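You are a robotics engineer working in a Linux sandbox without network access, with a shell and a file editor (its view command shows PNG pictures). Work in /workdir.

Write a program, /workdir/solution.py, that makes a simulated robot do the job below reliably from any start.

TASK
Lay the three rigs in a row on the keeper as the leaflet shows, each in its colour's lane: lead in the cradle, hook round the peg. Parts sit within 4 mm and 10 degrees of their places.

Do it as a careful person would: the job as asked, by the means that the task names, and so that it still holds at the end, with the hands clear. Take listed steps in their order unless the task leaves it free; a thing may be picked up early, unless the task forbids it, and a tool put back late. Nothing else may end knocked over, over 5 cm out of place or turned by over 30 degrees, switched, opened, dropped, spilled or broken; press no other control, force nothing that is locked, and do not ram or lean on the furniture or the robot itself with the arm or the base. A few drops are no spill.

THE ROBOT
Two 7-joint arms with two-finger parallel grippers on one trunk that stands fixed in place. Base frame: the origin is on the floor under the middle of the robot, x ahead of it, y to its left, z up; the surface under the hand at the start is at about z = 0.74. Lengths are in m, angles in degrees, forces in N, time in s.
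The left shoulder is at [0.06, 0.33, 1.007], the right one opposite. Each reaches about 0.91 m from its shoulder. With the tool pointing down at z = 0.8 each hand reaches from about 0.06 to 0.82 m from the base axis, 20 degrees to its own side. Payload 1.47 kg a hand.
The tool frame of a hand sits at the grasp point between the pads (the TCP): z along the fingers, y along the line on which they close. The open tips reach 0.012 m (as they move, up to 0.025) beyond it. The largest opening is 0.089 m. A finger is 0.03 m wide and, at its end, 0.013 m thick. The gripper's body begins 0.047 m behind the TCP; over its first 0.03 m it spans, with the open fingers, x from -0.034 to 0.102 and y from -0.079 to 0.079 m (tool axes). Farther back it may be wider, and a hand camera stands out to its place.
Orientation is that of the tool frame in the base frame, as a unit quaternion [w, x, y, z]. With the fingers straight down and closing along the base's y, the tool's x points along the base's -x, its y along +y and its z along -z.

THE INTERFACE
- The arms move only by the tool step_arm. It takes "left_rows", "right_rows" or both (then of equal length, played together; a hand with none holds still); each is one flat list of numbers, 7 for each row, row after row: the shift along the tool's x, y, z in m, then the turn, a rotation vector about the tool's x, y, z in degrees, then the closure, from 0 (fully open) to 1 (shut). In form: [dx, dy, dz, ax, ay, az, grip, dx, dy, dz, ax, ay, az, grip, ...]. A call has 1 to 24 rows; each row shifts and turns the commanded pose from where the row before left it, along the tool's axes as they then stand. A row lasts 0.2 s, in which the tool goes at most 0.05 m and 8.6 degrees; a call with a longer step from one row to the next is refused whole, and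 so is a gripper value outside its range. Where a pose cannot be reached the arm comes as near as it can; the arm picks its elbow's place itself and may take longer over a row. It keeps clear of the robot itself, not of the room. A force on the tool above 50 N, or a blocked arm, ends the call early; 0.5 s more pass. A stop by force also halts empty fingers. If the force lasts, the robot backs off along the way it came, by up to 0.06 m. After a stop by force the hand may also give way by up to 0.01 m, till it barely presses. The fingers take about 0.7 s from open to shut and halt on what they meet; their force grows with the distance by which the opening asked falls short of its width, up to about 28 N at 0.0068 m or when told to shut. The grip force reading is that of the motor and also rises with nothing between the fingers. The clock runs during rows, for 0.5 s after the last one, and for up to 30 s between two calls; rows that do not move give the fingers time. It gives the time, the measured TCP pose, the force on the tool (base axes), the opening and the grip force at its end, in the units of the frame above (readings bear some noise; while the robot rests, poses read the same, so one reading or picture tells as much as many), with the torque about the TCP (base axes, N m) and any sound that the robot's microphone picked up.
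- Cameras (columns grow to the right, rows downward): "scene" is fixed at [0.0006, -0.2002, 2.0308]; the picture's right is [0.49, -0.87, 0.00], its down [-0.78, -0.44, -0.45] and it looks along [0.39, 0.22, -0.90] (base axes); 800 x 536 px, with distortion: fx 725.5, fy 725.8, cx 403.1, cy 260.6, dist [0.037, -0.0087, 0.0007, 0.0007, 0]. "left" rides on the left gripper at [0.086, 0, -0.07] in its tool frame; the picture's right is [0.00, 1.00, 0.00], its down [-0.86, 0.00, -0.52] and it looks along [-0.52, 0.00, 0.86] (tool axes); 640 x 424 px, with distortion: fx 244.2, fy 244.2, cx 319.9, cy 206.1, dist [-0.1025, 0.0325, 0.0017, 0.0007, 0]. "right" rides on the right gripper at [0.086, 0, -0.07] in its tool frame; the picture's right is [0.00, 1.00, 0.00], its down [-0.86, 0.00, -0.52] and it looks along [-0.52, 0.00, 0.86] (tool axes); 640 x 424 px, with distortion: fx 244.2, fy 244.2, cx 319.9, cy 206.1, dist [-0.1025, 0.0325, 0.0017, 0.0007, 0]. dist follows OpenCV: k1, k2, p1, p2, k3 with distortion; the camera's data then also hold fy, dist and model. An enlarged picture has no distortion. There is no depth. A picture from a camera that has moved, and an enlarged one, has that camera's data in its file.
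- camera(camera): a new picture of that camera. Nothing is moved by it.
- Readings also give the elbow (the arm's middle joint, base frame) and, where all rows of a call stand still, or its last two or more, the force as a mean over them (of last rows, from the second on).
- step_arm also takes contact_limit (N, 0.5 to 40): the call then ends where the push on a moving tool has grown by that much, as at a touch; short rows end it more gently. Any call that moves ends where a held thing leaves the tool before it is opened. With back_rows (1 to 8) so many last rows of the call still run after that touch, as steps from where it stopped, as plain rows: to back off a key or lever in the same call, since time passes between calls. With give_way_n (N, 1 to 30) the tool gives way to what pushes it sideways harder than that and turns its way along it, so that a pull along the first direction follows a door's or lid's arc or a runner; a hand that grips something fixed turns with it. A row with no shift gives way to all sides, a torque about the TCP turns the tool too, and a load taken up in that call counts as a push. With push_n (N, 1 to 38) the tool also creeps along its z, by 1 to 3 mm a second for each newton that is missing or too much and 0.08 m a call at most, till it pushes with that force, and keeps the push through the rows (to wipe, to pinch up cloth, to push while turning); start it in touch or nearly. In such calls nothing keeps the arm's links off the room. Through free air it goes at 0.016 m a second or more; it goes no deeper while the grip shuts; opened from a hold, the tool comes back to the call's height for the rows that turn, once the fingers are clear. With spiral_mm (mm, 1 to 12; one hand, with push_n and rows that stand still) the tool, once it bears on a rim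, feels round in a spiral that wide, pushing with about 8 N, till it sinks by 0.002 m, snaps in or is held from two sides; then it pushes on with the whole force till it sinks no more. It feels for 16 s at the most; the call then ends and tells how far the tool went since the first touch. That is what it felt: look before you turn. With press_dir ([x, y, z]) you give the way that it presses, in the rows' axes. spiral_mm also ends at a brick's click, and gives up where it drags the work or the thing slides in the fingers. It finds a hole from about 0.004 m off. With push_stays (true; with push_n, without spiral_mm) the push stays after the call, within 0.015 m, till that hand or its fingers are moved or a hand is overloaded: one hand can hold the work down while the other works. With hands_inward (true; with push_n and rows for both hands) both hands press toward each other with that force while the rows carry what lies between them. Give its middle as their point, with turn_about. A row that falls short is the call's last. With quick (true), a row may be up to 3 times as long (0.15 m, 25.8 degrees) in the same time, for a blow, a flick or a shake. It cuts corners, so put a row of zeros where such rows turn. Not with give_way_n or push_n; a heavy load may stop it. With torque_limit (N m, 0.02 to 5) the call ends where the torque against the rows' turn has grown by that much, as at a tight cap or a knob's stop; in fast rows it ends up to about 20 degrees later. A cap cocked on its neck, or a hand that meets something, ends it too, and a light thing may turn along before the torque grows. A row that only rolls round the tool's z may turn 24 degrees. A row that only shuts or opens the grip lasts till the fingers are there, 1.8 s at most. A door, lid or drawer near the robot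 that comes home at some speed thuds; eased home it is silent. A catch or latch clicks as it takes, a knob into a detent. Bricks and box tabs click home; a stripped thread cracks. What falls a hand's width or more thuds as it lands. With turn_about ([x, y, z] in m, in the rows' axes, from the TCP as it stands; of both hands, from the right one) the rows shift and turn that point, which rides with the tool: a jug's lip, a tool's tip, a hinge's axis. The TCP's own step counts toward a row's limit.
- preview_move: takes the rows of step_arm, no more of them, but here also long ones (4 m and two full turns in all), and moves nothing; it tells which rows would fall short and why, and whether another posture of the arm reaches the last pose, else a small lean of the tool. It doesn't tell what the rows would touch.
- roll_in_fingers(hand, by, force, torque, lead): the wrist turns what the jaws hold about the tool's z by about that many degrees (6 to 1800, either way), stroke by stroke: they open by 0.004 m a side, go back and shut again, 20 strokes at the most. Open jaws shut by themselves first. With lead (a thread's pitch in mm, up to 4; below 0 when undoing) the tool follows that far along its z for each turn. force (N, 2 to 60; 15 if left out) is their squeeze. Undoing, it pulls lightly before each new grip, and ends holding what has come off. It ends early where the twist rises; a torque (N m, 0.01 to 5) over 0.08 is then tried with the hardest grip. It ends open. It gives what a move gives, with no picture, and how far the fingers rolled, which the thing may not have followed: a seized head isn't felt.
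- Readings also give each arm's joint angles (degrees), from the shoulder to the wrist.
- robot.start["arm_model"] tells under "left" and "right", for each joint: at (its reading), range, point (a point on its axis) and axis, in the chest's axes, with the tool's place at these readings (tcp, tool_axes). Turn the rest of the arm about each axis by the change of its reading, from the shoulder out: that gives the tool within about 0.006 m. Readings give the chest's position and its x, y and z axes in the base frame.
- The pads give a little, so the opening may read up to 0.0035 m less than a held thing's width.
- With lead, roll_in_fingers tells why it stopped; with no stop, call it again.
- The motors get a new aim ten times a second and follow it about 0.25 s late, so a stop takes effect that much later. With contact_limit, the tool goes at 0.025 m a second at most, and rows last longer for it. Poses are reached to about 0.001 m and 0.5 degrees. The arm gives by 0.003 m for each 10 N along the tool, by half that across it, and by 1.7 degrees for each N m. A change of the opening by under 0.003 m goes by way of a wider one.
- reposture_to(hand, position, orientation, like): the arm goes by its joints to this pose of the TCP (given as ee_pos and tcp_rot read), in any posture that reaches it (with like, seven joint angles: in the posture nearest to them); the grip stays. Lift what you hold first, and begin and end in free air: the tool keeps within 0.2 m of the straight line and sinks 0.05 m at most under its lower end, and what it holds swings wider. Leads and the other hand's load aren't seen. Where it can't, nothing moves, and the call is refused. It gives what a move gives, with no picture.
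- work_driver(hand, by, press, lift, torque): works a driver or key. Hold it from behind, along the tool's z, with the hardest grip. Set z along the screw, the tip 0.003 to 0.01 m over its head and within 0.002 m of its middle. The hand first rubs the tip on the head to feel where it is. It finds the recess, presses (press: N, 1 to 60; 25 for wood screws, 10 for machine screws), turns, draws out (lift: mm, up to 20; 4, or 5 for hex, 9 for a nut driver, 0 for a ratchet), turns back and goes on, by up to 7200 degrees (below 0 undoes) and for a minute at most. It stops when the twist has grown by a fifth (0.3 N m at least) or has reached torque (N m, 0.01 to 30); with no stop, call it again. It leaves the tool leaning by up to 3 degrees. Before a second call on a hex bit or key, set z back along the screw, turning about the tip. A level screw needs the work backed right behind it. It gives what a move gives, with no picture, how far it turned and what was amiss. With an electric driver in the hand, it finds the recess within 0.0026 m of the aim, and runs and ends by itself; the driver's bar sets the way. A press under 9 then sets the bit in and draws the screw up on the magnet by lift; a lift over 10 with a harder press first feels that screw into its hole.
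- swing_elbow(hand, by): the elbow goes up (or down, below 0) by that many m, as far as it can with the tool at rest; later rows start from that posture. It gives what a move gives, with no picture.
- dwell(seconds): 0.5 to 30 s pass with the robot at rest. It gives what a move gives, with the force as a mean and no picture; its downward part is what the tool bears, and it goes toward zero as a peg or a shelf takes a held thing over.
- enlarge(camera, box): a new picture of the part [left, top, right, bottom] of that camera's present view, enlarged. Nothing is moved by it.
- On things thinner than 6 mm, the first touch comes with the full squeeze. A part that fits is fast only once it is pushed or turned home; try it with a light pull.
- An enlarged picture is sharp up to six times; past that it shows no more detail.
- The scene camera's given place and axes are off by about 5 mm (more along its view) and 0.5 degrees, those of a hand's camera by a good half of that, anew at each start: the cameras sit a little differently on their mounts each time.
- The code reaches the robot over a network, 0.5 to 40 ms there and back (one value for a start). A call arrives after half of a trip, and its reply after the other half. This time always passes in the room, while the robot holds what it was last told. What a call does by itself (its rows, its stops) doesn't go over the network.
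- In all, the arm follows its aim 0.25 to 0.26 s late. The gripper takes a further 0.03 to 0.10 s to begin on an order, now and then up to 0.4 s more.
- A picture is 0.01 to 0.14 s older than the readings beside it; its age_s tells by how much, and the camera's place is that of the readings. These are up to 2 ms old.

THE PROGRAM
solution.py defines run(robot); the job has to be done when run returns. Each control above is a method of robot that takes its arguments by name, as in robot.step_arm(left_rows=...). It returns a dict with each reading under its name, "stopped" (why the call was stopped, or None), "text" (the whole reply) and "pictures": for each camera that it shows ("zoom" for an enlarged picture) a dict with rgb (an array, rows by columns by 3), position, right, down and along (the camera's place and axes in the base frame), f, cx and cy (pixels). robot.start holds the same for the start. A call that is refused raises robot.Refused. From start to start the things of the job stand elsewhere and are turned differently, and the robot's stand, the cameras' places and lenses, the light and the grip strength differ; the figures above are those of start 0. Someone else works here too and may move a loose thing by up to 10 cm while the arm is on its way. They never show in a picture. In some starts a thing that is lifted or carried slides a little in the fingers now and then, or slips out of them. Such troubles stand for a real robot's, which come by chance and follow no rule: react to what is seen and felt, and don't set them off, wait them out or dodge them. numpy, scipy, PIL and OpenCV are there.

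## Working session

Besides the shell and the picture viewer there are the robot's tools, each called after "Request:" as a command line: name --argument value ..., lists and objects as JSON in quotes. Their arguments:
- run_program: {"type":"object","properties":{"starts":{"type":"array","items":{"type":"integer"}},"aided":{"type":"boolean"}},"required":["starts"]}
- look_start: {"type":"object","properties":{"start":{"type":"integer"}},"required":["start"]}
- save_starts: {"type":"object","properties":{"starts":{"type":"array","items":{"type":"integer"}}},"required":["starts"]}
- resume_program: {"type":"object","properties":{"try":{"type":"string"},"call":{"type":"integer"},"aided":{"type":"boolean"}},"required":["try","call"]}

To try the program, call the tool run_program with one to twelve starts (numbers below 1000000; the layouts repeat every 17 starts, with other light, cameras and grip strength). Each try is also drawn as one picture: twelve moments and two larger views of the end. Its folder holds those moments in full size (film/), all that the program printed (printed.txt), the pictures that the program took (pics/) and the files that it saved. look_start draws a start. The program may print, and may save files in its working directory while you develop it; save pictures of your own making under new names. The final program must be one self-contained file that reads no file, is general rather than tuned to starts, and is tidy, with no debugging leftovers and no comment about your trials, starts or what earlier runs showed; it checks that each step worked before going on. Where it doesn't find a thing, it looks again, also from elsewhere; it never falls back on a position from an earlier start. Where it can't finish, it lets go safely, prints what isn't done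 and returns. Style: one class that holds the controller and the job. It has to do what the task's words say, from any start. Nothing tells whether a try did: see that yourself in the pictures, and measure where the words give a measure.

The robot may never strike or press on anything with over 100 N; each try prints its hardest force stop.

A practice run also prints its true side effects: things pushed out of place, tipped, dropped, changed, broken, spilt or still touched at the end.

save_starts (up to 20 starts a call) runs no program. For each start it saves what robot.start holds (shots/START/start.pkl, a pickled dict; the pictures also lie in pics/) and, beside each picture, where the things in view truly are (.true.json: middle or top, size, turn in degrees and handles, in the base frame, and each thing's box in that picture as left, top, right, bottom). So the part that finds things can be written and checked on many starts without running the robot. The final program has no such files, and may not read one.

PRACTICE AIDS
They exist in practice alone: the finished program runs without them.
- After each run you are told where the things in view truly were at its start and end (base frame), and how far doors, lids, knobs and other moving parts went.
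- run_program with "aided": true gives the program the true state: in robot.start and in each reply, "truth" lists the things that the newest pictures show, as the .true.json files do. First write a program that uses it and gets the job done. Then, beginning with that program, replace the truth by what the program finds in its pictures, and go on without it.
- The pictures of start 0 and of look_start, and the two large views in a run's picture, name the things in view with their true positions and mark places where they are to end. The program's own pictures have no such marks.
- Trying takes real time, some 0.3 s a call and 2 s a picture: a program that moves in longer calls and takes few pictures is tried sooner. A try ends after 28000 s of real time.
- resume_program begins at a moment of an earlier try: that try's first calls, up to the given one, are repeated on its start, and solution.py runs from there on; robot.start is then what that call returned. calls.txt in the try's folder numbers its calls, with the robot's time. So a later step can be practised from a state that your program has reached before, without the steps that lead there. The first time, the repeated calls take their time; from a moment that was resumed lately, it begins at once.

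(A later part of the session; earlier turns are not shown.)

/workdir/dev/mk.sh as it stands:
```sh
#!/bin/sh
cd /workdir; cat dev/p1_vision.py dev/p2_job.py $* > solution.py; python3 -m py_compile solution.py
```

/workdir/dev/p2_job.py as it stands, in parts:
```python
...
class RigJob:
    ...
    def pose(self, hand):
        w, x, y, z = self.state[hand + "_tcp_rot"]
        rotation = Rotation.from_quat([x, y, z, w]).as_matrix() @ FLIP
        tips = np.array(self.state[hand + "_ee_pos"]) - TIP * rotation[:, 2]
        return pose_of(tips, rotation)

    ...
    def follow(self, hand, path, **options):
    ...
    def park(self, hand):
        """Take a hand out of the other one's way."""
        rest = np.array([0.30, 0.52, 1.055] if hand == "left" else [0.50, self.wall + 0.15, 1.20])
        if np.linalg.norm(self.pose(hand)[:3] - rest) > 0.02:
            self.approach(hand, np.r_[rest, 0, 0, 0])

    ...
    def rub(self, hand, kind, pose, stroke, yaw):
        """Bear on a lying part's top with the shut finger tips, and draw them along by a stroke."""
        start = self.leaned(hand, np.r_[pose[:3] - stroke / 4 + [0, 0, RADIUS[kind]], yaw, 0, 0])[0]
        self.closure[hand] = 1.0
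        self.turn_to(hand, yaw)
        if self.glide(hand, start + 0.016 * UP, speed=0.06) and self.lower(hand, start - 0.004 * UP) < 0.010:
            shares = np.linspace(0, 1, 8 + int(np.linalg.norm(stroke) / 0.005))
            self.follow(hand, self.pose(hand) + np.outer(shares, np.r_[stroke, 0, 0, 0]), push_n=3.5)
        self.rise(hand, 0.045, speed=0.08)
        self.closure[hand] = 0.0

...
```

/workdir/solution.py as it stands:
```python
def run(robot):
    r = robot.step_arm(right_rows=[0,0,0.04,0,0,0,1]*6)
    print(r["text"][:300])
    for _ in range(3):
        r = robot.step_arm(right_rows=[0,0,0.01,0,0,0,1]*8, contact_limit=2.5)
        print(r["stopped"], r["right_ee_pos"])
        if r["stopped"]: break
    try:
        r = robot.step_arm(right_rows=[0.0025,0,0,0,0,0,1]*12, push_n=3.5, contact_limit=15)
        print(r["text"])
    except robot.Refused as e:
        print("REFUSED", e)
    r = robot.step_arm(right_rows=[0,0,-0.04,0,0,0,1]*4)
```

```bash
cd /workdir; cp dev/p2_job.py dev/p2_c12a.py; python3 - <<'EOF'
import sys; sys.path.insert(0,'dev')
s=open('dev/p2_job.py').read()
a="""            self.follow(hand, self.pose(hand) + np.outer(shares, np.r_[stroke, 0, 0, 0]), push_n=3.5)
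"""
b="""            self.follow(hand, self.pose(hand) + np.outer(shares, np.r_[stroke, 0, 0, 0]), push_n=3.5, contact_limit=15)
"""
assert a in s; s=s.replace(a,b)
a="[0.30, 0.52, 1.055]"; assert a in s; s=s.replace(a,"[0.45, 0.52, 1.055]")
open('dev/p2_job.py','w').write(s)
EOF
awk 'length>120' dev/p2_job.py; cat dev/mk.sh; sed -n 1,330p dev/p1_vision.py
```

```text
#!/bin/sh
cd /workdir; cat dev/p1_vision.py dev/p2_job.py $* > solution.py; python3 -m py_compile solution.py
"""Lay three fishing rigs on their keeper: each lead in its cradle, each hook round its peg.

A pose is [x, y, z, yaw, pitch, roll] in metres and degrees. A hook's frame sits in the middle of
its bead with x toward the bend, a lead's in its middle with x toward the eye. A hand's frame sits
between the finger tips with x toward its camera and z up the fingers. The keeper's frame sits on
the middle of the yellow stripe with x toward the blue lane and y toward the pegs.
"""
from itertools import combinations, product
from types import SimpleNamespace

import cv2
import numpy as np
from scipy.ndimage import map_coordinates
from scipy.optimize import least_squares
from scipy.sparse import coo_matrix
from scipy.sparse.csgraph import dijkstra
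from scipy.spatial import cKDTree
from scipy.spatial.transform import Rotation

LANES = {"red": -0.055, "yellow": 0.0, "blue": 0.055}
STRIPE = np.array([0.0077, 0.0798])     # half width and half length
PEG = np.array([0.0115, 0.1360])        # from the middle of its stripe
KEEPER_TOP = 0.752
PART_LEVEL = 0.754                      # about where the middle of a lying part is
RESTING_ROLL = 14.0                     # a lying hook leans on its point


def lathe(profile, sides):
    """Corner points of a body round the x axis, from (x, radius) pairs."""
    turn = np.arange(sides) * 2 * np.pi / sides
    return np.array([[x, r * np.cos(a), r * np.sin(a)] for x, r in profile for a in turn])


def hook_wire(bend=0.032, radius=0.012, point=0.019):
    """Points along the middle of the hook's wire, and its direction at each."""
    arc = np.radians(np.arange(0, 181, 15))
    line = np.array([[x, 0, 0] for x in np.arange(0.017, bend - 0.001, 0.003)]
                    + [[bend + radius * np.sin(a), radius * (np.cos(a) - 1), 0] for a in arc]
                    + [[x, -2 * radius, 0] for x in np.arange(bend - 0.003, point, -0.003)])
    return line, unit(np.gradient(line, axis=0))


def unit(vectors):
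    return vectors / np.maximum(np.linalg.norm(vectors, axis=-1, keepdims=True), 1e-12)


BODY = {"hook": lathe([(-0.0116, 0.004), (-0.008, 0.0069), (0.008, 0.0069), (0.0116, 0.004)], 24),
        "lead": lathe([(-0.0198, 0.006), (-0.014, 0.0091), (0.014, 0.0091), (0.0198, 0.006)], 6)}
AREA = {"hook": 290e-6, "lead": 620e-6}  # of the coloured body's outline
WIRE, WIRE_RUN = hook_wire()
OUTLINE = {"hook": np.vstack([BODY["hook"], WIRE]),
           "lead": np.linspace(BODY["lead"], BODY["lead"] * [-1, 1, 1], 7).reshape(-1, 3)}
QUARTER_TURN = np.array([[0, 1], [-1, 0]])
COMPASS = np.array([[np.cos(a), np.sin(a)] for a in np.arange(32) * np.pi / 16])
RING = np.array([[0.0226 + 0.002 * c, 0, 0.002 * s] for c, s in COMPASS])  # the lead's eye


# ---------------------------------------------------------------- geometry

def wrap(angle):
    return (angle + 180.0) % 360.0 - 180.0


def axes(pose):
    return Rotation.from_euler("ZYX", np.asarray(pose)[..., 3:], degrees=True).as_matrix()


def place(pose, points):
    """Points of a pose's frame, in the base frame."""
    return np.asarray(points) @ axes(pose).T + pose[:3]


def local(pose, points):
    """Points of the base frame, in a pose's frame."""
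    return (np.asarray(points) - pose[:3]) @ axes(pose)


def pose_of(position, rotation):
    return np.r_[position, Rotation.from_matrix(rotation).as_euler("ZYX", degrees=True)]


def compose(pose, inner):
    return pose_of(place(pose, inner[:3]), axes(pose) @ axes(inner))


def relative(pose, other):
    return pose_of(local(pose, other[:3]), axes(pose).T @ axes(other))


# ---------------------------------------------------------------- pictures

def make_view(picture, mount):
    """An enlarged (distortion-free) picture with its camera and its colour masks."""
    given = Rotation.from_matrix(np.array([picture["right"], picture["down"], picture["along"]]).T)
    view = SimpleNamespace(rgb=picture["rgb"], f=picture["f"], ridges=None,
                           centre=np.array([picture["cx"], picture["cy"]]),
                           given=(np.array(picture["position"]), given.as_matrix()))
    red, green, blue = cv2.split(np.log(cv2.GaussianBlur(view.rgb, (0, 0), 0.8) + np.float32(8)))
    warm, cool = red - green, green - blue
    view.masks = {"red": (warm > 0.55) & (cool < 0.5),
                  "yellow": (cool > 0.62) & (warm < 0.45) & (warm > -0.2),
                  "blue": (cool < -0.33) & (warm < -0.15),
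                  "braid": (warm < -0.35) & (cool > 0.0)}
    view.ignored = {colour: np.zeros(warm.shape, np.uint8) for colour in LANES}
    return remount(view, mount)


def remount(view, mount):
    """Correct a view's camera by the mount's error: a shift and a small turn in camera axes."""
    position, rotation = view.given
    view.position = position + rotation @ mount[:3]
    view.rotation = rotation @ Rotation.from_rotvec(mount[3:]).as_matrix()
    return view


def depth(view, points):
    return np.maximum((np.asarray(points) - view.position) @ view.rotation[:, 2], 1e-3)


def project(view, points):
    sideways = (np.asarray(points) - view.position) @ view.rotation[:, :2]
    return sideways / depth(view, points)[..., None] * view.f + view.centre


def rays(view, pixels):
    flat = (np.asarray(pixels, float) - view.centre) / view.f
    return unit(flat @ view.rotation[:, :2].T + view.rotation[:, 2])


def on_level(view, pixels, z):
    ray = rays(view, pixels)
    return view.position + ray * (z - view.position[2]) / np.minimum(ray[..., 2:], -1e-3)


def sample(image, pixels, outside=0):
    return map_coordinates(image, [pixels[..., 1], pixels[..., 0]], order=1, cval=outside)


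def disc(radius):
    size = 2 * max(1, int(round(radius))) + 1
    return cv2.getStructuringElement(cv2.MORPH_ELLIPSE, (size, size))


def silhouette(view, points):
    mask = np.zeros(view.rgb.shape[:2], np.uint8)
    corners = np.clip(project(view, points), -5000, 5000).round().astype(np.int32)
    return cv2.fillConvexPoly(mask, cv2.convexHull(corners), 1)


def contours(mask):
    found, _ = cv2.findContours(mask.astype(np.uint8), cv2.RETR_EXTERNAL, cv2.CHAIN_APPROX_NONE)
    return [c[:, 0] for c in found if len(c) >= 12]


def off_border(view, pixels, margin=2):
    size = np.array(view.rgb.shape[1::-1])
    return ((pixels >= margin) & (pixels < size - margin)).all(-1)


# ---------------------------------------------------------------- the keeper

def spot_keeper(view):
    """The keeper's rough pose from any two of its stripes, or None."""
    stripes = {colour: [] for colour in LANES}
    for colour in LANES:
        for contour in contours(cv2.morphologyEx(view.masks[colour].astype(np.uint8), cv2.MORPH_CLOSE, disc(3))):
            flat = on_level(view, contour, KEEPER_TOP)[:, :2].astype(np.float32)
            middle, size, _ = cv2.minAreaRect(flat)
            if abs(max(size) - 2 * STRIPE[1]) < 0.012 and abs(min(size) - 2 * STRIPE[0]) < 0.008:
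                stripes[colour].append(np.array(middle))
    for one, other in (("red", "blue"), ("red", "yellow"), ("yellow", "blue")):
        for start, end in product(stripes[one], stripes[other]):
            across = (end - start) / (LANES[other] - LANES[one])
            if abs(np.linalg.norm(across) - 1) < 0.1:
                yaw = np.degrees(np.arctan2(across[1], across[0]))
                return np.r_[start - LANES[one] * across, KEEPER_TOP, yaw, 0, 0]
    return None


def fit_keeper(views, mount, keeper, free):
    """Fit a camera's mount error and the keeper's pose, as far as named in free, to the stripes.

    Returns both, and the median misfit of the stripes' edges in metres.
    """
    def on_keeper(x, view, pixels):
        pose = keeper + np.r_[x[6:10], 0, 0]
        return local(pose, on_level(remount(view, mount + x[:6]), pixels, pose[2]))[:, :2]

    def misfits(x, edges):
        return np.concatenate([(np.abs(on_keeper(x, view, pixels) - [lane, 0]) - STRIPE).max(1)
                               - x[10] * depth(view, keeper[:3]) / view.f for view, pixels, lane in edges])

    def solve(residuals, x):
        return least_squares(lambda x: np.r_[np.ravel(residuals(x)), x / spread], x, x_scale=spread).x

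    spread = np.r_[[0.003] * 3, [0.006] * 3, [0.02, 0.02, 0.0005, 3.0], 1.0]
    for name, entries in (("mount", [0, 1, 2, 3, 4, 5, 8]), ("keeper", [6, 7, 8, 9])):
        spread[entries] *= 1.0 if name in free else 1e-3
    ends = np.array([[x, y, 0] for x in LANES.values() for y in (-STRIPE[1], STRIPE[1])])
    spotted = [(view, project(view, place(pose, ends)))
               for view, pose in zip(views, map(spot_keeper, views)) if pose is not None]
    x = solve(lambda x: [(on_keeper(x, *seen) - ends[:, :2]) / 0.002 for seen in spotted], np.zeros(11))
    edges = []
    for view, (colour, lane) in product(views, LANES.items()):
        pixels = np.vstack(contours(view.masks[colour]) + [np.zeros((0, 2))])[::4]
        pixels = pixels[off_border(view, pixels)]
        edges.append((view, pixels[np.abs(misfits(x, [(view, pixels, lane)])) < 0.015], lane))
    if sum(len(pixels) for _, pixels, _ in edges) < 150:
        return mount, keeper, np.inf
    for scatter in (0.008, 0.003, 0.001, 0.0005, 0.0003, 0.0003):
        weights = 1 / (1 + (misfits(x, edges) / scatter) ** 2) / 0.0006
        x = solve(lambda x: misfits(x, edges) * weights, x)
    return mount + x[:6], keeper + np.r_[x[6:10], 0, 0], np.median(np.abs(misfits(x, edges)))


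def ignore_keeper(view, keeper):
    """Mark the keeper's stripes and pegs, so that they are not taken for parts."""
    margin = 0.001 + 0.006 * depth(view, keeper[:3])
    corners = np.array([[x, y, 0] for x in (-1, 1) for y in (-1, 1)]) * np.r_[STRIPE + margin, 0]
    peg = np.array([np.r_[PEG + (0.010 + margin) * way, z] for way in COMPASS for z in (0.005, 0.015)])
    for colour, lane in LANES.items():
        for points in (corners, peg):
            points = place(keeper, points + [lane, 0, 0])
            if depth(view, points).min() > 0.02:
                view.ignored[colour] |= silhouette(view, points)


# ---------------------------------------------------------------- the parts

def body_mask(view, colour, scale):
    """A colour's pixels off the keeper's markings, with the gaps under braid and wire closed."""
    mask = (view.masks[colour] & (view.ignored[colour] == 0)).astype(np.uint8)
    mask = cv2.morphologyEx(mask, cv2.MORPH_OPEN, disc(0.0006 * scale))
    return cv2.morphologyEx(mask, cv2.MORPH_CLOSE, disc(0.0018 * scale))


def blobs(view, colour, near):
    """Compact patches of a colour: ray, place and true area if flat, and whether a marking cuts them."""
    found, markings = [], cv2.dilate(view.ignored[colour], disc(2))
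    for contour in contours(body_mask(view, colour, view.f / depth(view, near))):
        middle, size, _ = cv2.minAreaRect(contour)
        cut = markings[contour[:, 1], contour[:, 0]].mean() > 0.15
        if max(size) < (10 if cut else 4) * min(size) and off_border(view, contour).all():
            ray, spot = rays(view, middle), on_level(view, middle, PART_LEVEL)
            area = cv2.contourArea(contour) + len(contour) / 2
            area *= (depth(view, spot) / view.f) ** 2 * (ray @ view.rotation[:, 2])
            found.append(SimpleNamespace(origin=view.position, ray=ray, spot=spot, area=area, cut=cut))
    return found


def triangulate(sightings):
    """The point nearest to the blobs' rays, and how far the worst ray passes from it."""
    across = [np.eye(3) - np.outer(s.ray, s.ray) for s in sightings]
    point = np.linalg.lstsq(sum(across), sum(a @ s.origin for a, s in zip(across, sightings)),
                            rcond=None)[0]
    return point, max(np.linalg.norm(a @ (point - s.origin)) for a, s in zip(across, sightings))


def extents(view, colour, region, scale):
    """How far a colour reaches within a region in each compass direction, in pixels.

    Also tells for each direction whether that end is in plain view.
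    """
    pixels = np.vstack(contours(body_mask(view, colour, scale) & region) + [np.zeros((0, 2), int)])
    if len(pixels) == 0:
        return np.full(len(COMPASS), -1e6), np.zeros(len(COMPASS), bool)
    ends = pixels[(pixels @ COMPASS.T).argmax(0)]
    unknown = cv2.dilate(view.ignored[colour] | (1 - region), disc(3))
    plain = off_border(view, ends) & (unknown[ends[:, 1], ends[:, 0]] == 0)
    return (ends * COMPASS).sum(1) + 0.5, plain


def extent_misfit(view, seen, points, scale):
    """Seen less modelled extents in metres; a hidden end only counts where it sticks out."""
    reach, plain = seen
    misfit = (reach - (project(view, points) @ COMPASS.T).max(-2)) / scale
    return np.where(plain, misfit, np.maximum(misfit, 0))


RIDGE_SCALE = 2500.0    # pixels per metre in the ridge maps
RIDGE_TURNS = 12


def ridge_maps(view, middle):
    """For each direction, how much each spot round a hook looks like the middle of a bare wire."""
    zoom = RIDGE_SCALE * depth(view, middle) / view.f
    size = int(0.14 * RIDGE_SCALE)
    shift = size / 2 - project(view, middle) * zoom
    smooth = cv2.GaussianBlur(np.log(view.rgb + np.float32(20)), (0, 0), max(0.7, 0.6 / zoom))
    coloured = np.any(list(view.masks.values()), axis=0).astype(np.float32)
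    image, coloured = (cv2.warpAffine(source, np.c_[zoom * np.eye(2), shift], (size, size),
                                      borderMode=cv2.BORDER_REPLICATE) for source in (smooth, coloured))
    bare = 1 - cv2.dilate(coloured, disc(2))
    gx, gy = (cv2.Sobel(image, cv2.CV_32F, dx, 1 - dx, scale=1 / 8) * bare[..., None] for dx in (1, 0))
    xx, xy, yy = (gx * gx).sum(2), (gx * gy).sum(2), (gy * gy).sum(2)
    grid = np.mgrid[-5:6, -5:6].astype(np.float32)
    maps = []
    for angle in np.arange(RIDGE_TURNS) * np.pi / RIDGE_TURNS:
        c, s = np.float32(np.cos(angle)), np.float32(np.sin(angle))
        crosswise = np.maximum(xx * s * s - 2 * xy * c * s + yy * c * c, 0)
        edge = np.maximum(np.sqrt(crosswise) - np.sqrt(np.maximum(xx + yy - crosswise, 0)), 0)
        edge /= edge + 0.05
        along, across = grid[1] * c + grid[0] * s, grid[0] * c - grid[1] * s
        kernel = np.exp(-0.5 * ((along / 4) ** 2 + (across / 0.9) ** 2)).round(3)
        edge = cv2.filter2D(edge, -1, kernel / kernel.sum())
        bands = [cv2.warpAffine(edge, np.float32([[1, 0, -s * offset], [0, 1, c * offset]]), edge.shape[::-1])
                 for offset in (2.3, -2.3, 7, -7)]
        maps.append(np.minimum(bands[0], bands[1]) - (bands[2] + bands[3]) / 4)
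    return SimpleNamespace(maps=np.array(maps) * (1 - coloured), zoom=zoom, shift=shift, middle=middle)


def ridge_strength(view, middle, pixels, runs):
    """The ridge maps at these pixels, for wire running in these picture directions."""
    if view.ridges is None or np.linalg.norm(view.ridges.middle - middle) > 0.012:
        view.ridges = ridge_maps(view, middle)
    turn = np.round(np.arctan2(runs[..., 1], runs[..., 0]) / np.pi * RIDGE_TURNS) % RIDGE_TURNS
    at = pixels * view.ridges.zoom + view.ridges.shift
    turn = np.broadcast_to(turn, at.shape[:-1])
    return map_coordinates(view.ridges.maps, [turn, at[..., 1], at[..., 0]], order=1)


def trace_wire(view, pose, scale, span):
    """Where the wire is seen beside its modelled points: pixels, normals and weights."""
    pixels = project(view, place(pose, WIRE))
    runs = unit(project(view, place(pose, WIRE + 0.001 * WIRE_RUN)) - pixels)
    normals = runs @ QUARTER_TURN
    offsets = np.linspace(-span, span, 41) * scale
    across = pixels[:, None] + offsets[:, None] * normals[:, None]
    profile = ridge_strength(view, pose[:3], across, runs[:, None])
    peak = profile.max(1)
```

```bash
cd /workdir; sed -n 331,640p dev/p1_vision.py
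```

```text
    top = np.maximum(profile - 0.7 * peak[:, None], 0) + 1e-9
    pixels = pixels + (top @ offsets / top.sum(1))[:, None] * normals
    return pixels, normals, np.clip(peak / 0.2, 0, 1)


def search_turn(views, colour, kind, middle):
    """The best of many orientations for a part with this middle."""
    poses = np.array([[*middle, yaw, pitch, 0] for yaw in range(0, 360, 4)
                      for pitch in range(-32, 33, 8)], float)
    cost = 0.1 * (poses[:, 4] / 30) ** 2
    for view in views:
        scale = view.f / depth(view, middle)
        around = np.linalg.norm(BODY[kind], axis=1).max() + 0.004
        ball = middle + around * COMPASS @ view.rotation[:, :2].T
        seen = extents(view, colour, silhouette(view, ball), scale)
        misfit = extent_misfit(view, seen, BODY[kind] @ axes(poses).transpose(0, 2, 1) + middle, scale)
        shift = misfit @ COMPASS * 2 / len(COMPASS)
        cost += np.abs(misfit - shift @ COMPASS.T).mean(1) / 0.002
    if kind == "lead":
        return poses[cost.argmin()]
    likely, rolls = np.argsort(cost)[:300], np.arange(-165, 181, 15)
    poses, cost = np.repeat(poses[likely], len(rolls), 0), np.repeat(cost[likely], len(rolls))
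    poses[:, 5] = np.tile(rolls, len(likely))
    turned = axes(poses).transpose(0, 2, 1)
    for view in views:
        scale = view.f / depth(view, middle)
        pixels = project(view, WIRE @ turned + middle)
        runs = project(view, (WIRE + 0.001 * WIRE_RUN) @ turned + middle) - pixels
        # Wire that is foreshortened, or that hides the other leg, is worth less.
        apart = np.abs(((pixels[:, -1] - pixels[:, 0]) @ QUARTER_TURN * unit(runs[:, 0])).sum(1)) / scale
        worth = np.linalg.norm(runs, axis=2) / (0.001 * scale) * np.clip(0.4 + apart / 0.015, 0, 1)[:, None]
        cost -= (worth * (np.minimum(ridge_strength(view, middle, pixels, runs), 0.2) - 0.03)).mean(1) / 0.05
    return poses[cost.argmin()]


def search_wire(view, colour, near):
    """The likeliest pose of a hook lying flat round a place, also with its bead on a like colour."""
    steps = np.arange(-0.036, 0.0361, 0.0012)
    shifts = np.array([[x, y, 0] for x in steps for y in steps])
    coloured = sample(view.masks[colour].astype(np.float32), project(view, near + shifts)) > 0.5
    shifts = np.vstack([shifts[coloured], np.zeros(3)])
    best, most = None, -np.inf
    for yaw, roll in product(range(0, 360, 5), (RESTING_ROLL, 180 - RESTING_ROLL)):
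        pose = np.r_[near, yaw, 0, roll]
        wire = place(pose, WIRE)
        runs = project(view, place(pose, WIRE + 0.001 * WIRE_RUN)) - project(view, wire)
        scores = np.minimum(ridge_strength(view, near, project(view, wire + shifts[:, None]), runs), 0.2).mean(1)
        if scores.max() > most:
            best, most = pose + np.r_[shifts[scores.argmax()], 0, 0, 0], scores.max()
    return best


def fit_part(views, colour, kind, pose, spread=(0.01, 0.01, 0.003, 30, 15, 30)):
    """Refine a part's pose, which is known to about spread, on its outline and its wire.

    Returns the pose with the outline's misfit in metres and the share of wire that was seen.
    """
    prior = pose
    scales = [view.f / depth(view, pose[:3]) for view in views]

    def misfits(pose):
        body, wire = place(pose, BODY[kind]), place(pose, WIRE)
        return (np.concatenate([extent_misfit(view, seen, body, scale)
                                for view, seen, scale in zip(views, outlines, scales)]),
                np.array([((project(view, wire) - pixels) * normals).sum(1) * weights / scale
                          for view, (pixels, normals, weights), scale in zip(views, traces, scales)]))

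    def residuals(pose):
        outline, wire = misfits(pose)
        return np.r_[outline / 0.0005, wire.ravel() / 0.0004, (pose - prior) / spread]

    for span in (0.005, 0.003, 0.002):
        outlines = [extents(view, colour, cv2.dilate(silhouette(view, place(pose, BODY[kind])),
                                                     disc(span * scale)), scale)
                    for view, scale in zip(views, scales)]
        traces = [trace_wire(view, pose, scale, span) for view, scale in zip(views, scales)
                  if kind == "hook"]
        pose = least_squares(residuals, pose, loss="soft_l1", x_scale=[0.001] * 3 + [2] * 3).x
    outline, wire = misfits(pose)
    plain = np.concatenate([seen[1] for seen in outlines])
    shares = [np.mean(weights * (np.abs(off) < 0.001)) for (_, _, weights), off in zip(traces, wire)]
    coloured = all(sample(view.masks[colour].astype(np.float32), project(view, place(pose, BODY[kind] / 2))).mean()
                   > 0.6 for view in views)
    unseen = 0.0 if coloured and min(shares, default=0) > 0.7 else np.inf
    return SimpleNamespace(pose=pose, wire=min(shares, default=1.0), views=len(views),
                           misfit=np.abs(outline[plain]).mean() if plain.mean() > 0.25 else unseen)


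def eye_likeness(view, pose):
    """How much the front of this lead pose shows a metal eye with the braid at it, and no wire that runs past."""
    scale = view.f / depth(view, pose[:3])
    grey = cv2.GaussianBlur(np.log(view.rgb.mean(2, dtype=np.float32) + 20), (0, 0), 0.0002 * scale)
    edges = np.minimum(np.hypot(*np.gradient(grey)) * 0.001 * scale, 0.6)
    coloured, braid = np.any([view.masks[colour] for colour in LANES], axis=0), view.masks["braid"]
    edges *= cv2.dilate(coloured.astype(np.uint8), disc(0.0007 * scale)) == 0
    wire = edges * (cv2.dilate(braid.astype(np.uint8), disc(0.0007 * scale)) == 0)
    patch = np.concatenate([COMPASS * r * scale for r in np.linspace(0.15, 1, 8)])
    eye, *flanks = project(view, place(pose, [[0.0232, y, 0] for y in (0, -0.0065, 0.0065)]))
    return (sample(edges, eye + 0.0025 * patch).mean()
            + min(sample(braid.astype(np.float32), eye + 0.007 * patch).mean(), 0.05)
            - sum(sample(wire, flank + 0.0025 * patch).mean() for flank in flanks))


def ring_roll(view, pose):
    """The roll of a lead, 0 or 60 degrees either way, from its eye ring as seen before its nose."""
    scale = view.f / depth(view, pose[:3])
    nose = cv2.erode(silhouette(view, place(pose, BODY["lead"])), disc(0.0005 * scale)) > 0
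    pixels = np.argwhere(nose & ~view.masks["braid"])[:, ::-1]
    pixels = pixels[np.linalg.norm(pixels - project(view, place(pose, RING.mean(0))), axis=1) < 0.004 * scale]
    image = cv2.GaussianBlur(np.log(view.rgb + np.float32(20)), (0, 0), 0.0001 * scale)
    tint = np.ptp(image, axis=2)
    metal = tint[pixels[:, 1], pixels[:, 0]] < 0.6 * np.median(tint[nose])
    wire = 0.0007 * scale

    def likeness(ring):
        cover = cKDTree(ring).query(pixels)[0] < wire
        ends = ring[(ring @ COMPASS.T).argmax(0)]
        step = np.linalg.norm([sample(image[..., channel], ends + 0.75 * wire * COMPASS)
                               - sample(image[..., channel], ends + 1.25 * wire * COMPASS)
                               for channel in range(3)], axis=0)
        return (cover & metal).sum() / ((cover | metal).sum() + 1) + 2 * np.mean(step / (step + 0.2))

    rings = {roll: project(view, place(pose + [0, 0, 0, 0, 0, roll], RING)) for roll in (0, 60, -60)}
    shifts = np.array(list(product(np.linspace(-0.001, 0.001, 11), repeat=2))) * scale
    return max(rings, key=lambda roll: max(likeness(rings[roll] + shift) for shift in shifts))


def find_part(views, colour, kind, near):
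    """A part's pose from close views with no knowledge of how it is turned, or None."""
    def oddness(blob):
        size = np.log(blob.area / AREA[kind])
        return max(size, -size / (3 if blob.cut else 1)) + np.linalg.norm((blob.spot - near)[:2]) / 0.06

    sightings = [min(blobs(view, colour, near), key=oddness, default=None) for view in views]
    if any(blob is None or oddness(blob) > 1.6 for blob in sightings):
        return None
    if len(views) > 1 and not any(blob.cut for blob in sightings):
        middle = triangulate(sightings)[0]
    else:
        middle = np.mean([on_level(view, project(view, blob.spot), near[2])
                          for view, blob in zip(views, sightings)], axis=0)
    fit = fit_part(views, colour, kind, search_turn(views, colour, kind, middle))
    if kind == "lead":
        other_way = compose(fit.pose, np.array([0, 0, 0, 180.0, 0, 0]))
        fit.eye = sum(eye_likeness(view, fit.pose) - eye_likeness(view, other_way) for view in views)
        if fit.eye < 0:
            fit.pose, fit.eye = other_way, -fit.eye
    return fit


def measure_part(views, colour, kind, expected, favour=0.0):
    """The best fit of a part round an expected pose, or None, and whether it can be trusted.

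    In the choice between fits, one that is rolled as expected gains favour.
    """
    def worth(fit):
        return fit.wire + (fit.misfit < 0.0007 and abs(fit.pose[4]) < 35) - 0.15 * (fit.views == 1)

    def tries():
        if kind == "hook":
            yield fit_part(views, colour, kind, expected)
        yield find_part(views, colour, kind, expected[:3])
        if kind == "hook":
            pose = search_wire(views[-1], colour, expected[:3])
            yield fit_part(views, colour, kind, pose)
        if max(map(worth, fits), default=0) < 1.55:
            # A hook that creeps fits the last view only, and a lead on its stripe may stand out in just one.
            singles = [find_part(views[-1:], colour, kind, expected[:3]),
                       find_part(views[:1], colour, kind, expected[:3]) if kind == "lead" else
                       fit_part(views[-1:], colour, kind, pose, (0.01, 0.01, 0.001, 30, 5, 10))]
            yield from (fit for fit in singles if fit is not None and abs(fit.pose[2] - expected[2]) < 0.005)

    fits = []
    for fit in filter(None, tries()):
        fits.append(fit)
        if worth(fit) > 1.8:
            break
    best = max(fits, key=lambda fit: worth(fit) + favour * (abs(wrap(fit.pose[5] - expected[5])) < 30), default=None)
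    return best, best is not None and worth(best) > 1.55


def match_parts(views, colour, known):
    """Add rough poses of a rig's missing parts, from patches at table height in two overviews."""
    seen = [blobs(view, colour, on_level(view, np.array(view.rgb.shape[1::-1]) / 2, PART_LEVEL))
            for view in views]
    patches = []
    for i, j in combinations(reversed(range(len(views))), 2):
        for pair in product(seen[i], seen[j]):
            point, miss = triangulate(pair)
            small, large = sorted(blob.area for blob in pair)
            if (miss < 0.004 and -0.02 < point[2] - PART_LEVEL < 0.028 and pair[0].ray @ pair[1].ray < 0.99
                    and small > AREA["hook"] / 2 and large < 2 * min(small, AREA["lead"])
                    and all(np.linalg.norm(point - patch.point) > 0.012 for patch in patches)
                    and all(np.linalg.norm(point - pose[:3]) > 0.03 for pose in known.values())):
                patches.append(SimpleNamespace(point=point, area=large, views=[views[i], views[j]]))
    found, best = dict(known), 0.3
    for patch in [] if "hook" in known else patches:
        fit = find_part(patch.views, colour, "hook", patch.point) if patch.area < 1.6 * AREA["hook"] else None
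        if fit is not None and fit.wire > best:
            found["hook"], best = fit.pose, fit.wire
    others = [p for p in patches if "hook" not in found or np.linalg.norm(p.point - found["hook"][:3]) > 0.012]
    if others and "lead" not in known:
        patch = min(others, key=lambda patch: abs(np.log(patch.area / AREA["lead"])))
        fit = find_part(patch.views, colour, "lead", patch.point)
        found["lead"] = np.r_[patch.point, 0, 0, 0] if fit is None else fit.pose
    return found


def loose_end(view, colour, near):
    """A pose for the fingers round the slimmest end that sticks out of a heap of a colour, or None."""
    pixels = np.argwhere(body_mask(view, colour, view.f / depth(view, near)))[:, ::-1]
    points = on_level(view, pixels, near[2])[:, :2] - near[:2]
    points = points[np.linalg.norm(points, axis=1) < 0.04]
    if len(points) < AREA["hook"] / 2 * (view.f / depth(view, near)) ** 2:
        return None
    along, across = points @ COMPASS.T, points @ (COMPASS @ QUARTER_TURN).T
    across = np.ma.masked_where(along < along.max(0) - 0.014, across)
    best = (across.max(0) - across.min(0)).argmin()
    frame = np.r_[near, best * 360 / len(COMPASS), 0, 0]
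    return np.r_[place(frame, [along[:, best].max() + 0.002, across[:, best].mean(), 0]), frame[3:]]


def trace_braid(view, ends):
    """The pixels of the braid between two points: the cheapest way along thin green lines and under parts."""
    red, green, _ = cv2.split(np.log(cv2.GaussianBlur(view.rgb.astype(np.float32), (0, 0), 0.7) + 20))
    line = cv2.morphologyEx(green - red, cv2.MORPH_TOPHAT, disc(3))
    line = np.clip((line - np.median(line)) / 0.08, 0, 1)
    line[np.any([view.masks[colour] for colour in LANES], axis=0)] = 0.6
    cost = (1 + 12 * (1 - line) ** 2).ravel()
    index = np.arange(line.size).reshape(line.shape)
    links = ((index[:-1], index[1:], 1), (index[:, :-1], index[:, 1:], 1),
             (index[:-1, :-1], index[1:, 1:], 1.4), (index[1:, :-1], index[:-1, 1:], 1.4))
    one, other, length = np.hstack([np.broadcast_arrays(a.ravel(), b.ravel(), c) for a, b, c in links])
    one, other = one.astype(int), other.astype(int)
    graph = coo_matrix((length * (cost[one] + cost[other]) / 2, (one, other)), shape=(line.size,) * 2)
    columns, rows = np.clip(project(view, ends), 0, np.array(line.shape[::-1]) - 1).astype(int).T
    detour = dijkstra(graph.tocsr(), directed=False, indices=index[rows, columns]).sum(0)
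    return np.argwhere((detour < detour.min() + 8).reshape(line.shape))[:, ::-1]


def meets_braid(view, braid, hook):
    """Whether a hook with this pose touches a braid's pixels, or nearly."""
    outline = project(view, place(hook, OUTLINE["hook"]))
    return cKDTree(braid).query(outline)[0].min() < 0.004 * view.f / depth(view, hook[:3])


def is_fouled(view, kind, pose):
    """Whether braid runs over a hook, or under a lead, so that lifting the rig would hitch it round."""
    hook = np.vstack([np.linspace([-0.009, 0, 0], WIRE[0], 9, endpoint=False), WIRE])
    flanks = [np.linspace([-0.02, y, -0.008], [0.02, y, -0.008], 20) for y in (-0.013, 0.013)]
    braid = view.masks["braid"].astype(np.float32)
    return all(sample(braid, project(view, place(pose, np.linspace(line[:-1], line[1:], 10, False)))).sum() > 1
               for line in ([hook] if kind == "hook" else flanks))


def clutter_map(views, keeper):
    """A function that tells how many edges lie round a line between two points of the keeper's frame."""
    step, half = 0.002, 0.8
    xs = np.arange(-half, half, step)
    grid = place(keeper, np.stack([*np.meshgrid(xs, xs, indexing="ij"), np.zeros((len(xs),) * 2)], -1))
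    maps = []
    for view in views:
        image = cv2.GaussianBlur(np.log(view.rgb + np.float32(20)), (0, 0), 0.8)
        edges = np.linalg.norm(np.gradient(image, axis=(0, 1)), axis=(0, 3)) > 0.06
        edges = edges + 3.0 * np.any([view.masks[colour] for colour in LANES], axis=0)
        maps.append(sample(edges, project(view, grid), outside=1))
    spread = cv2.GaussianBlur(np.min(maps, axis=0), (0, 0), 0.022 / step)

    def clutter(ends):
        at = ((np.linspace(*ends, 5) + half) / step).astype(int)
        return spread[at[:, 0], at[:, 1]] @ [4, 1, 1, 1, 2]

    return clutter
```

```bash
cd /workdir; dev/mk.sh; wc solution.py; grep -n -i -E "truth|pickle|open\(" solution.py; cp solution.py dev/final_a.py
```

```text
 1529  9754 80674 solution.py
```

Request:
run_program --starts '[200,201,202,203,204,205,206,207,208,209,210,211]'

```text
start 200: the program ran to its end; ended at 1175 s after 863 calls; force stops 0; side effects: none; picture: runs/037_start200/film.png
truly, at the start (base frame, m): red beaded hook middle [0.61, 0.208, 0.756], turned -67.0 degrees; red lead weight middle [0.6, 0.086, 0.758], turned -127.0 degrees; yellow beaded hook middle [0.495, 0.135, 0.756], turned 17.0 degrees; yellow lead weight middle [0.415, -0.034, 0.757], turned 159.0 degrees; blue beaded hook middle [0.461, 0.17, 0.754], turned -57.0 degrees; blue lead weight middle [0.499, 0.068, 0.757], turned 8.0 degrees; rig keeper middle [0.51, -0.28, 0.753], turned -90.0 degrees; blue rig braid middle [0.506, 0.091, 0.751]; yellow rig braid middle [0.48, 0.049, 0.751]; rig parts board middle [0.509, 0.092, 0.747], turned -88.0 degrees; red rig braid middle [0.609, 0.104, 0.75]
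truly, at the end (base frame, m): red beaded hook middle [0.457, -0.163, 0.759], turned -88.0 degrees; red lead weight middle [0.448, -0.396, 0.76], turned -90.0 degrees; yellow beaded hook middle [0.513, -0.164, 0.759], turned -90.0 degrees; yellow lead weight middle [0.504, -0.398, 0.76], turned -90.0 degrees; blue beaded hook middle [0.567, -0.164, 0.759], turned -90.0 degrees; blue lead weight middle [0.558, -0.397, 0.76], turned -92.0 degrees

start 201: the program ran to its end; ended at 1095 s after 812 calls; force stops 0; side effects: none; picture: runs/037_start201/film.png
truly, at the start (base frame, m): red beaded hook middle [0.77, -0.039, 0.745], turned -97.0 degrees; red lead weight middle [0.706, -0.073, 0.757], turned 99.0 degrees; yellow beaded hook middle [0.546, 0.086, 0.754], turned 20.0 degrees; yellow lead weight middle [0.462, -0.081, 0.757], turned -85.0 degrees; blue beaded hook middle [0.502, 0.234, 0.745], turned -58.0 degrees; blue lead weight middle [0.399, 0.141, 0.748], turned -107.0 degrees; blue rig braid middle [0.459, 0.175, 0.744]; yellow rig braid middle [0.511, 0.026, 0.753]; rig keeper middle [0.56, -0.33, 0.753], turned -90.0 degrees; rig parts board middle [0.576, 0.021, 0.747], turned -89.0 degrees; red rig braid middle [0.707, -0.055, 0.748]
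truly, at the end (base frame, m): red beaded hook middle [0.507, -0.214, 0.759], turned -90.0 degrees; red lead weight middle [0.498, -0.448, 0.76], turned -89.0 degrees; yellow beaded hook middle [0.562, -0.214, 0.759], turned -89.0 degrees; yellow lead weight middle [0.553, -0.447, 0.76], turned -89.0 degrees; blue beaded hook middle [0.618, -0.214, 0.759], turned -90.0 degrees; blue lead weight middle [0.607, -0.447, 0.76], turned -90.0 degrees

start 202: the program ran to its end; ended at 1102 s after 779 calls; force stops 0; side effects: none; picture: runs/037_start202/film.png
truly, at the start (base frame, m): red beaded hook middle [0.676, 0.145, 0.745], turned -180.0 degrees; red lead weight middle [0.651, 0.019, 0.757], turned -20.0 degrees; yellow beaded hook middle [0.31, 0.218, 0.745], turned 73.0 degrees; yellow lead weight middle [0.345, 0.064, 0.749], turned -163.0 degrees; blue beaded hook middle [0.427, 0.276, 0.75], turned -58.0 degrees; blue lead weight middle [0.342, 0.144, 0.748], turned 92.0 degrees; rig parts board middle [0.505, 0.115, 0.747], turned -85.0 degrees; red rig braid middle [0.601, 0.088, 0.75]; rig keeper middle [0.46, -0.28, 0.753], turned -90.0 degrees; blue rig braid middle [0.416, 0.162, 0.75]; yellow rig braid middle [0.347, 0.149, 0.741]; rig leaflet middle [0.798, -0.191, 0.873], turned -91.0 degrees
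truly, at the end (base frame, m): red beaded hook middle [0.408, -0.165, 0.759], turned -90.0 degrees; red lead weight middle [0.398, -0.398, 0.76], turned -89.0 degrees; yellow beaded hook middle [0.463, -0.164, 0.759], turned -90.0 degrees; yellow lead weight middle [0.453, -0.397, 0.76], turned -92.0 degrees; blue beaded hook middle [0.518, -0.165, 0.759], turned -91.0 degrees; blue lead weight middle [0.508, -0.397, 0.76], turned -91.0 degrees

start 203: the program ran to its end; ended at 1509 s after 1139 calls; force stops 0; side effects: none; picture: runs/037_start203/film.png
truly, at the start (base frame, m): red beaded hook middle [0.381, 0.148, 0.754], turned 153.0 degrees; red lead weight middle [0.448, 0.037, 0.757], turned -93.0 degrees; yellow beaded hook middle [0.398, 0.21, 0.75], turned 120.0 degrees; yellow lead weight middle [0.503, 0.062, 0.753], turned -27.0 degrees; blue beaded hook middle [0.261, 0.09, 0.754], turned 121.0 degrees; blue lead weight middle [0.31, -0.012, 0.757], turned 156.0 degrees; rig parts board middle [0.351, 0.023, 0.747], turned -91.0 degrees; red rig braid middle [0.396, 0.094, 0.75]; blue rig braid middle [0.314, 0.066, 0.75]; yellow rig braid middle [0.428, 0.154, 0.748]; rig leaflet middle [0.731, -0.232, 0.873], turned -99.0 degrees; rig keeper middle [0.36, -0.33, 0.753], turned -90.0 degrees
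truly, at the end (base frame, m): red beaded hook middle [0.308, -0.214, 0.759], turned -90.0 degrees; red lead weight middle [0.299, -0.447, 0.76], turned -90.0 degrees; yellow beaded hook middle [0.362, -0.214, 0.759], turned -91.0 degrees; yellow lead weight middle [0.353, -0.447, 0.76], turned -88.0 degrees; blue beaded hook middle [0.418, -0.214, 0.759], turned -90.0 degrees; blue lead weight middle [0.409, -0.447, 0.76], turned -90.0 degrees

start 204: the program ran to its end; ended at 1001 s after 735 calls; force stops 0; side effects: none; picture: runs/037_start204/film.png
truly, at the start (base frame, m): red beaded hook middle [0.518, 0.141, 0.754], turned 152.0 degrees; red lead weight middle [0.601, 0.083, 0.757], turned 146.0 degrees; yellow beaded hook middle [0.383, 0.306, 0.745], turned 51.0 degrees; yellow lead weight middle [0.532, 0.302, 0.748], turned 0.0 degrees; blue beaded hook middle [0.408, 0.132, 0.754], turned 141.0 degrees; blue lead weight middle [0.456, 0.036, 0.757], turned 64.0 degrees; rig keeper middle [0.51, -0.28, 0.753], turned -90.0 degrees; yellow rig braid middle [0.472, 0.315, 0.741]; red rig braid middle [0.557, 0.108, 0.75]; blue rig braid middle [0.45, 0.097, 0.75]; rig parts board middle [0.52, 0.075, 0.747], turned -90.0 degrees; rig leaflet middle [0.801, -0.089, 0.873], turned -85.0 degrees
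truly, at the end (base frame, m): red beaded hook middle [0.458, -0.164, 0.759], turned -90.0 degrees; red lead weight middle [0.447, -0.398, 0.76], turned -90.0 degrees; yellow beaded hook middle [0.513, -0.164, 0.759], turned -90.0 degrees; yellow lead weight middle [0.502, -0.397, 0.76], turned -90.0 degrees; blue beaded hook middle [0.567, -0.164, 0.759], turned -91.0 degrees; blue lead weight middle [0.558, -0.397, 0.76], turned -90.0 degrees

start 205: the program ran to its end; ended at 912 s after 692 calls; force stops 0; side effects: none; picture: runs/037_start205/film.png
truly, at the start (base frame, m): red beaded hook middle [0.484, 0.246, 0.745], turned -10.0 degrees; red lead weight middle [0.713, 0.177, 0.748], turned -44.0 degrees; yellow beaded hook middle [0.352, 0.096, 0.755], turned -16.0 degrees; yellow lead weight middle [0.558, 0.215, 0.749], turned 16.0 degrees; blue beaded hook middle [0.5, -0.087, 0.754], turned 24.0 degrees; blue lead weight middle [0.362, -0.012, 0.748], turned -128.0 degrees; rig keeper middle [0.51, -0.33, 0.753], turned -90.0 degrees; yellow rig braid middle [0.46, 0.15, 0.749]; blue rig braid middle [0.461, -0.032, 0.75]; rig parts board middle [0.52, 0.025, 0.747], turned -90.0 degrees; rig leaflet middle [0.796, -0.262, 0.873], turned -85.0 degrees; red rig braid middle [0.608, 0.215, 0.742]
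truly, at the end (base frame, m): red beaded hook middle [0.458, -0.214, 0.759], turned -91.0 degrees; red lead weight middle [0.448, -0.448, 0.76], turned -90.0 degrees; yellow beaded hook middle [0.512, -0.214, 0.759], turned -90.0 degrees; yellow lead weight middle [0.503, -0.447, 0.76], turned -90.0 degrees; blue beaded hook middle [0.567, -0.214, 0.759], turned -90.0 degrees; blue lead weight middle [0.558, -0.446, 0.76], turned -91.0 degrees

start 206: the program ran to its end; ended at 1230 s after 897 calls; force stops 0; side effects: none; picture: runs/037_start206/film.png
truly, at the start (base frame, m): red beaded hook middle [0.513, -0.115, 0.751], turned 146.0 degrees; red lead weight middle [0.558, 0.07, 0.748], turned -164.0 degrees; yellow beaded hook middle [0.35, 0.03, 0.754], turned -2.0 degrees; yellow lead weight middle [0.357, -0.115, 0.757], turned 31.0 degrees; blue beaded hook middle [0.562, 0.144, 0.745], turned 179.0 degrees; blue lead weight middle [0.525, -0.027, 0.748], turned 74.0 degrees; yellow rig braid middle [0.36, -0.059, 0.75]; rig keeper middle [0.36, -0.38, 0.753], turned -90.0 degrees; rig parts board middle [0.372, 0.002, 0.747], turned -93.0 degrees; blue rig braid middle [0.52, 0.052, 0.743]; rig leaflet middle [0.719, -0.201, 0.873], turned -90.0 degrees; red rig braid middle [0.526, -0.002, 0.747]
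truly, at the end (base frame, m): red beaded hook middle [0.307, -0.264, 0.759], turned -91.0 degrees; red lead weight middle [0.299, -0.496, 0.76], turned -90.0 degrees; yellow beaded hook middle [0.363, -0.264, 0.759], turned -89.0 degrees; yellow lead weight middle [0.353, -0.497, 0.76], turned -90.0 degrees; blue beaded hook middle [0.417, -0.264, 0.759], turned -92.0 degrees; blue lead weight middle [0.408, -0.497, 0.76], turned -90.0 degrees

start 207: the program ran to its end; ended at 1346 s after 958 calls; force stops 0; side effects: none; picture: runs/037_start207/film.png
truly, at the start (base frame, m): red beaded hook middle [0.622, 0.248, 0.753], turned -145.0 degrees; red lead weight middle [0.668, 0.096, 0.748], turned -60.0 degrees; yellow beaded hook middle [0.328, 0.077, 0.745], turned -132.0 degrees; yellow lead weight middle [0.467, 0.038, 0.757], turned 24.0 degrees; blue beaded hook middle [0.392, 0.073, 0.754], turned -169.0 degrees; blue lead weight middle [0.407, 0.037, 0.758], turned 93.0 degrees; blue rig braid middle [0.421, 0.071, 0.751]; yellow rig braid middle [0.375, 0.064, 0.748]; rig parts board middle [0.506, 0.083, 0.747], turned -95.0 degrees; rig keeper middle [0.46, -0.28, 0.753], turned -90.0 degrees; red rig braid middle [0.628, 0.176, 0.75]; rig leaflet middle [0.834, -0.081, 0.873], turned -96.0 degrees
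truly, at the end (base frame, m): red beaded hook middle [0.407, -0.164, 0.759], turned -90.0 degrees; red lead weight middle [0.399, -0.398, 0.76], turned -90.0 degrees; yellow beaded hook middle [0.462, -0.164, 0.759], turned -88.0 degrees; yellow lead weight middle [0.453, -0.397, 0.76], turned -88.0 degrees; blue beaded hook middle [0.518, -0.164, 0.759], turned -90.0 degrees; blue lead weight middle [0.508, -0.397, 0.76], turned -91.0 degrees

start 208: the program ran to its end; ended at 919 s after 682 calls; force stops 0; side effects: none; picture: runs/037_start208/film.png
truly, at the start (base frame, m): red beaded hook middle [0.52, 0.117, 0.749], turned -33.0 degrees; red lead weight middle [0.555, -0.035, 0.748], turned 16.0 degrees; yellow beaded hook middle [0.214, 0.14, 0.749], turned 173.0 degrees; yellow lead weight middle [0.349, 0.251, 0.748], turned -8.0 degrees; blue beaded hook middle [0.303, 0.164, 0.754], turned -92.0 degrees; blue lead weight middle [0.354, 0.071, 0.758], turned -131.0 degrees; blue rig braid middle [0.352, 0.1, 0.751]; rig parts board middle [0.37, 0.075, 0.747], turned -90.0 degrees; rig keeper middle [0.36, -0.28, 0.753], turned -90.0 degrees; yellow rig braid middle [0.255, 0.203, 0.747]; red rig braid middle [0.505, 0.031, 0.749]; rig leaflet middle [0.735, -0.094, 0.873], turned -95.0 degrees
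truly, at the end (base frame, m): red beaded hook middle [0.307, -0.165, 0.759], turned -90.0 degrees; red lead weight middle [0.299, -0.397, 0.76], turned -90.0 degrees; yellow beaded hook middle [0.363, -0.164, 0.759], turned -89.0 degrees; yellow lead weight middle [0.353, -0.397, 0.76], turned -91.0 degrees; blue beaded hook middle [0.418, -0.164, 0.759], turned -90.0 degrees; blue lead weight middle [0.408, -0.396, 0.76], turned -91.0 degrees

start 209: the program ran to its end; ended at 767 s after 594 calls; force stops 0; side effects: none; picture: runs/037_start209/film.png
truly, at the start (base frame, m): red beaded hook middle [0.378, 0.147, 0.754], turned 139.0 degrees; red lead weight middle [0.451, 0.034, 0.757], turned 177.0 degrees; yellow beaded hook middle [0.349, 0.243, 0.745], turned 1.0 degrees; yellow lead weight middle [0.526, 0.133, 0.748], turned -119.0 degrees; blue beaded hook middle [0.287, 0.153, 0.754], turned 73.0 degrees; blue lead weight middle [0.354, 0.017, 0.758], turned 129.0 degrees; yellow rig braid middle [0.466, 0.207, 0.743]; rig parts board middle [0.339, 0.065, 0.747], turned -89.0 degrees; blue rig braid middle [0.334, 0.088, 0.75]; red rig braid middle [0.409, 0.095, 0.75]; rig keeper middle [0.36, -0.33, 0.753], turned -90.0 degrees; rig leaflet middle [0.722, -0.116, 0.873], turned -98.0 degrees
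truly, at the end (base frame, m): red beaded hook middle [0.307, -0.214, 0.759], turned -90.0 degrees; red lead weight middle [0.299, -0.447, 0.76], turned -90.0 degrees; yellow beaded hook middle [0.362, -0.214, 0.759], turned -91.0 degrees; yellow lead weight middle [0.353, -0.447, 0.76], turned -91.0 degrees; blue beaded hook middle [0.417, -0.214, 0.759], turned -88.0 degrees; blue lead weight middle [0.409, -0.446, 0.76], turned -91.0 degrees

start 210: the program ran to its end; ended at 876 s after 642 calls; force stops 0; side effects: none; picture: runs/037_start210/film.png
truly, at the start (base frame, m): red beaded hook middle [0.602, 0.011, 0.745], turned 153.0 degrees; red lead weight middle [0.559, 0.135, 0.748], turned 29.0 degrees; yellow beaded hook middle [0.269, 0.207, 0.756], turned -86.0 degrees; yellow lead weight middle [0.285, 0.093, 0.758], turned 11.0 degrees; blue beaded hook middle [0.385, 0.104, 0.754], turned 151.0 degrees; blue lead weight middle [0.306, 0.041, 0.757], turned -64.0 degrees; red rig braid middle [0.565, 0.073, 0.741]; rig keeper middle [0.36, -0.28, 0.753], turned -90.0 degrees; rig parts board middle [0.357, 0.096, 0.747], turned -93.0 degrees; blue rig braid middle [0.36, 0.078, 0.75]; yellow rig braid middle [0.273, 0.109, 0.75]; rig leaflet middle [0.747, -0.112, 0.873], turned -95.0 degrees
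truly, at the end (base frame, m): red beaded hook middle [0.307, -0.164, 0.759], turned -91.0 degrees; red lead weight middle [0.298, -0.397, 0.76], turned -90.0 degrees; yellow beaded hook middle [0.363, -0.165, 0.759], turned -91.0 degrees; yellow lead weight middle [0.353, -0.398, 0.76], turned -90.0 degrees; blue beaded hook middle [0.418, -0.164, 0.759], turned -90.0 degrees; blue lead weight middle [0.408, -0.397, 0.76], turned -89.0 degrees

start 211: the program ran to its end; ended at 1018 s after 747 calls; force stops 0; side effects: none; picture: runs/037_start211/film.png
truly, at the start (base frame, m): red beaded hook middle [0.541, 0.171, 0.754], turned -140.0 degrees; red lead weight middle [0.596, 0.085, 0.757], turned -20.0 degrees; yellow beaded hook middle [0.342, 0.203, 0.745], turned 134.0 degrees; yellow lead weight middle [0.439, 0.095, 0.757], turned -145.0 degrees; blue beaded hook middle [0.463, 0.178, 0.754], turned -36.0 degrees; blue lead weight middle [0.46, 0.04, 0.757], turned -151.0 degrees; rig keeper middle [0.51, -0.28, 0.753], turned -90.0 degrees; yellow rig braid middle [0.385, 0.159, 0.745]; blue rig braid middle [0.51, 0.097, 0.75]; rig parts board middle [0.538, 0.097, 0.747], turned -91.0 degrees; red rig braid middle [0.557, 0.11, 0.75]; rig leaflet middle [0.901, -0.118, 0.873], turned -86.0 degrees
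truly, at the end (base frame, m): red beaded hook middle [0.458, -0.165, 0.759], turned -90.0 degrees; red lead weight middle [0.448, -0.397, 0.76], turned -90.0 degrees; yellow beaded hook middle [0.513, -0.164, 0.759], turned -90.0 degrees; yellow lead weight middle [0.503, -0.397, 0.76], turned -90.0 degrees; blue beaded hook middle [0.567, -0.164, 0.759], turned -90.0 degrees; blue lead weight middle [0.559, -0.397, 0.76], turned -91.0 degrees
```

```bash
cd /workdir; for d in runs/037_*; do echo "$d: $(cat $d/printed.txt)"; done; ls runs/037_start200/film runs/037_start200/pics | head -30; ls runs/037_start200/pics | wc -l
```

```text
runs/037_start200: 
runs/037_start201: 
runs/037_start202: 
runs/037_start203: 
runs/037_start204: 
runs/037_start205: 
runs/037_start206: 
runs/037_start207: 
runs/037_start208: 
runs/037_start209: 
runs/037_start210: 
runs/037_start211: 
runs/037_start200/film:
00_0s.png
01_41s.png
02_94s.png
03_138s.png
04_194s.png
05_271s.png
06_415s.png
07_576s.png
08_712s.png
09_832s.png
10_1024s.png
11_1175s.png

runs/037_start200/pics:
000_left.json
000_left.png
000_right.json
000_right.png
000_scene.json
000_scene.png
005_zoom.json
005_zoom.png
008_zoom.json
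008_zoom.png
012_zoom.json
012_zoom.png
017_zoom.json
017_zoom.png
021_zoom.json
294
```

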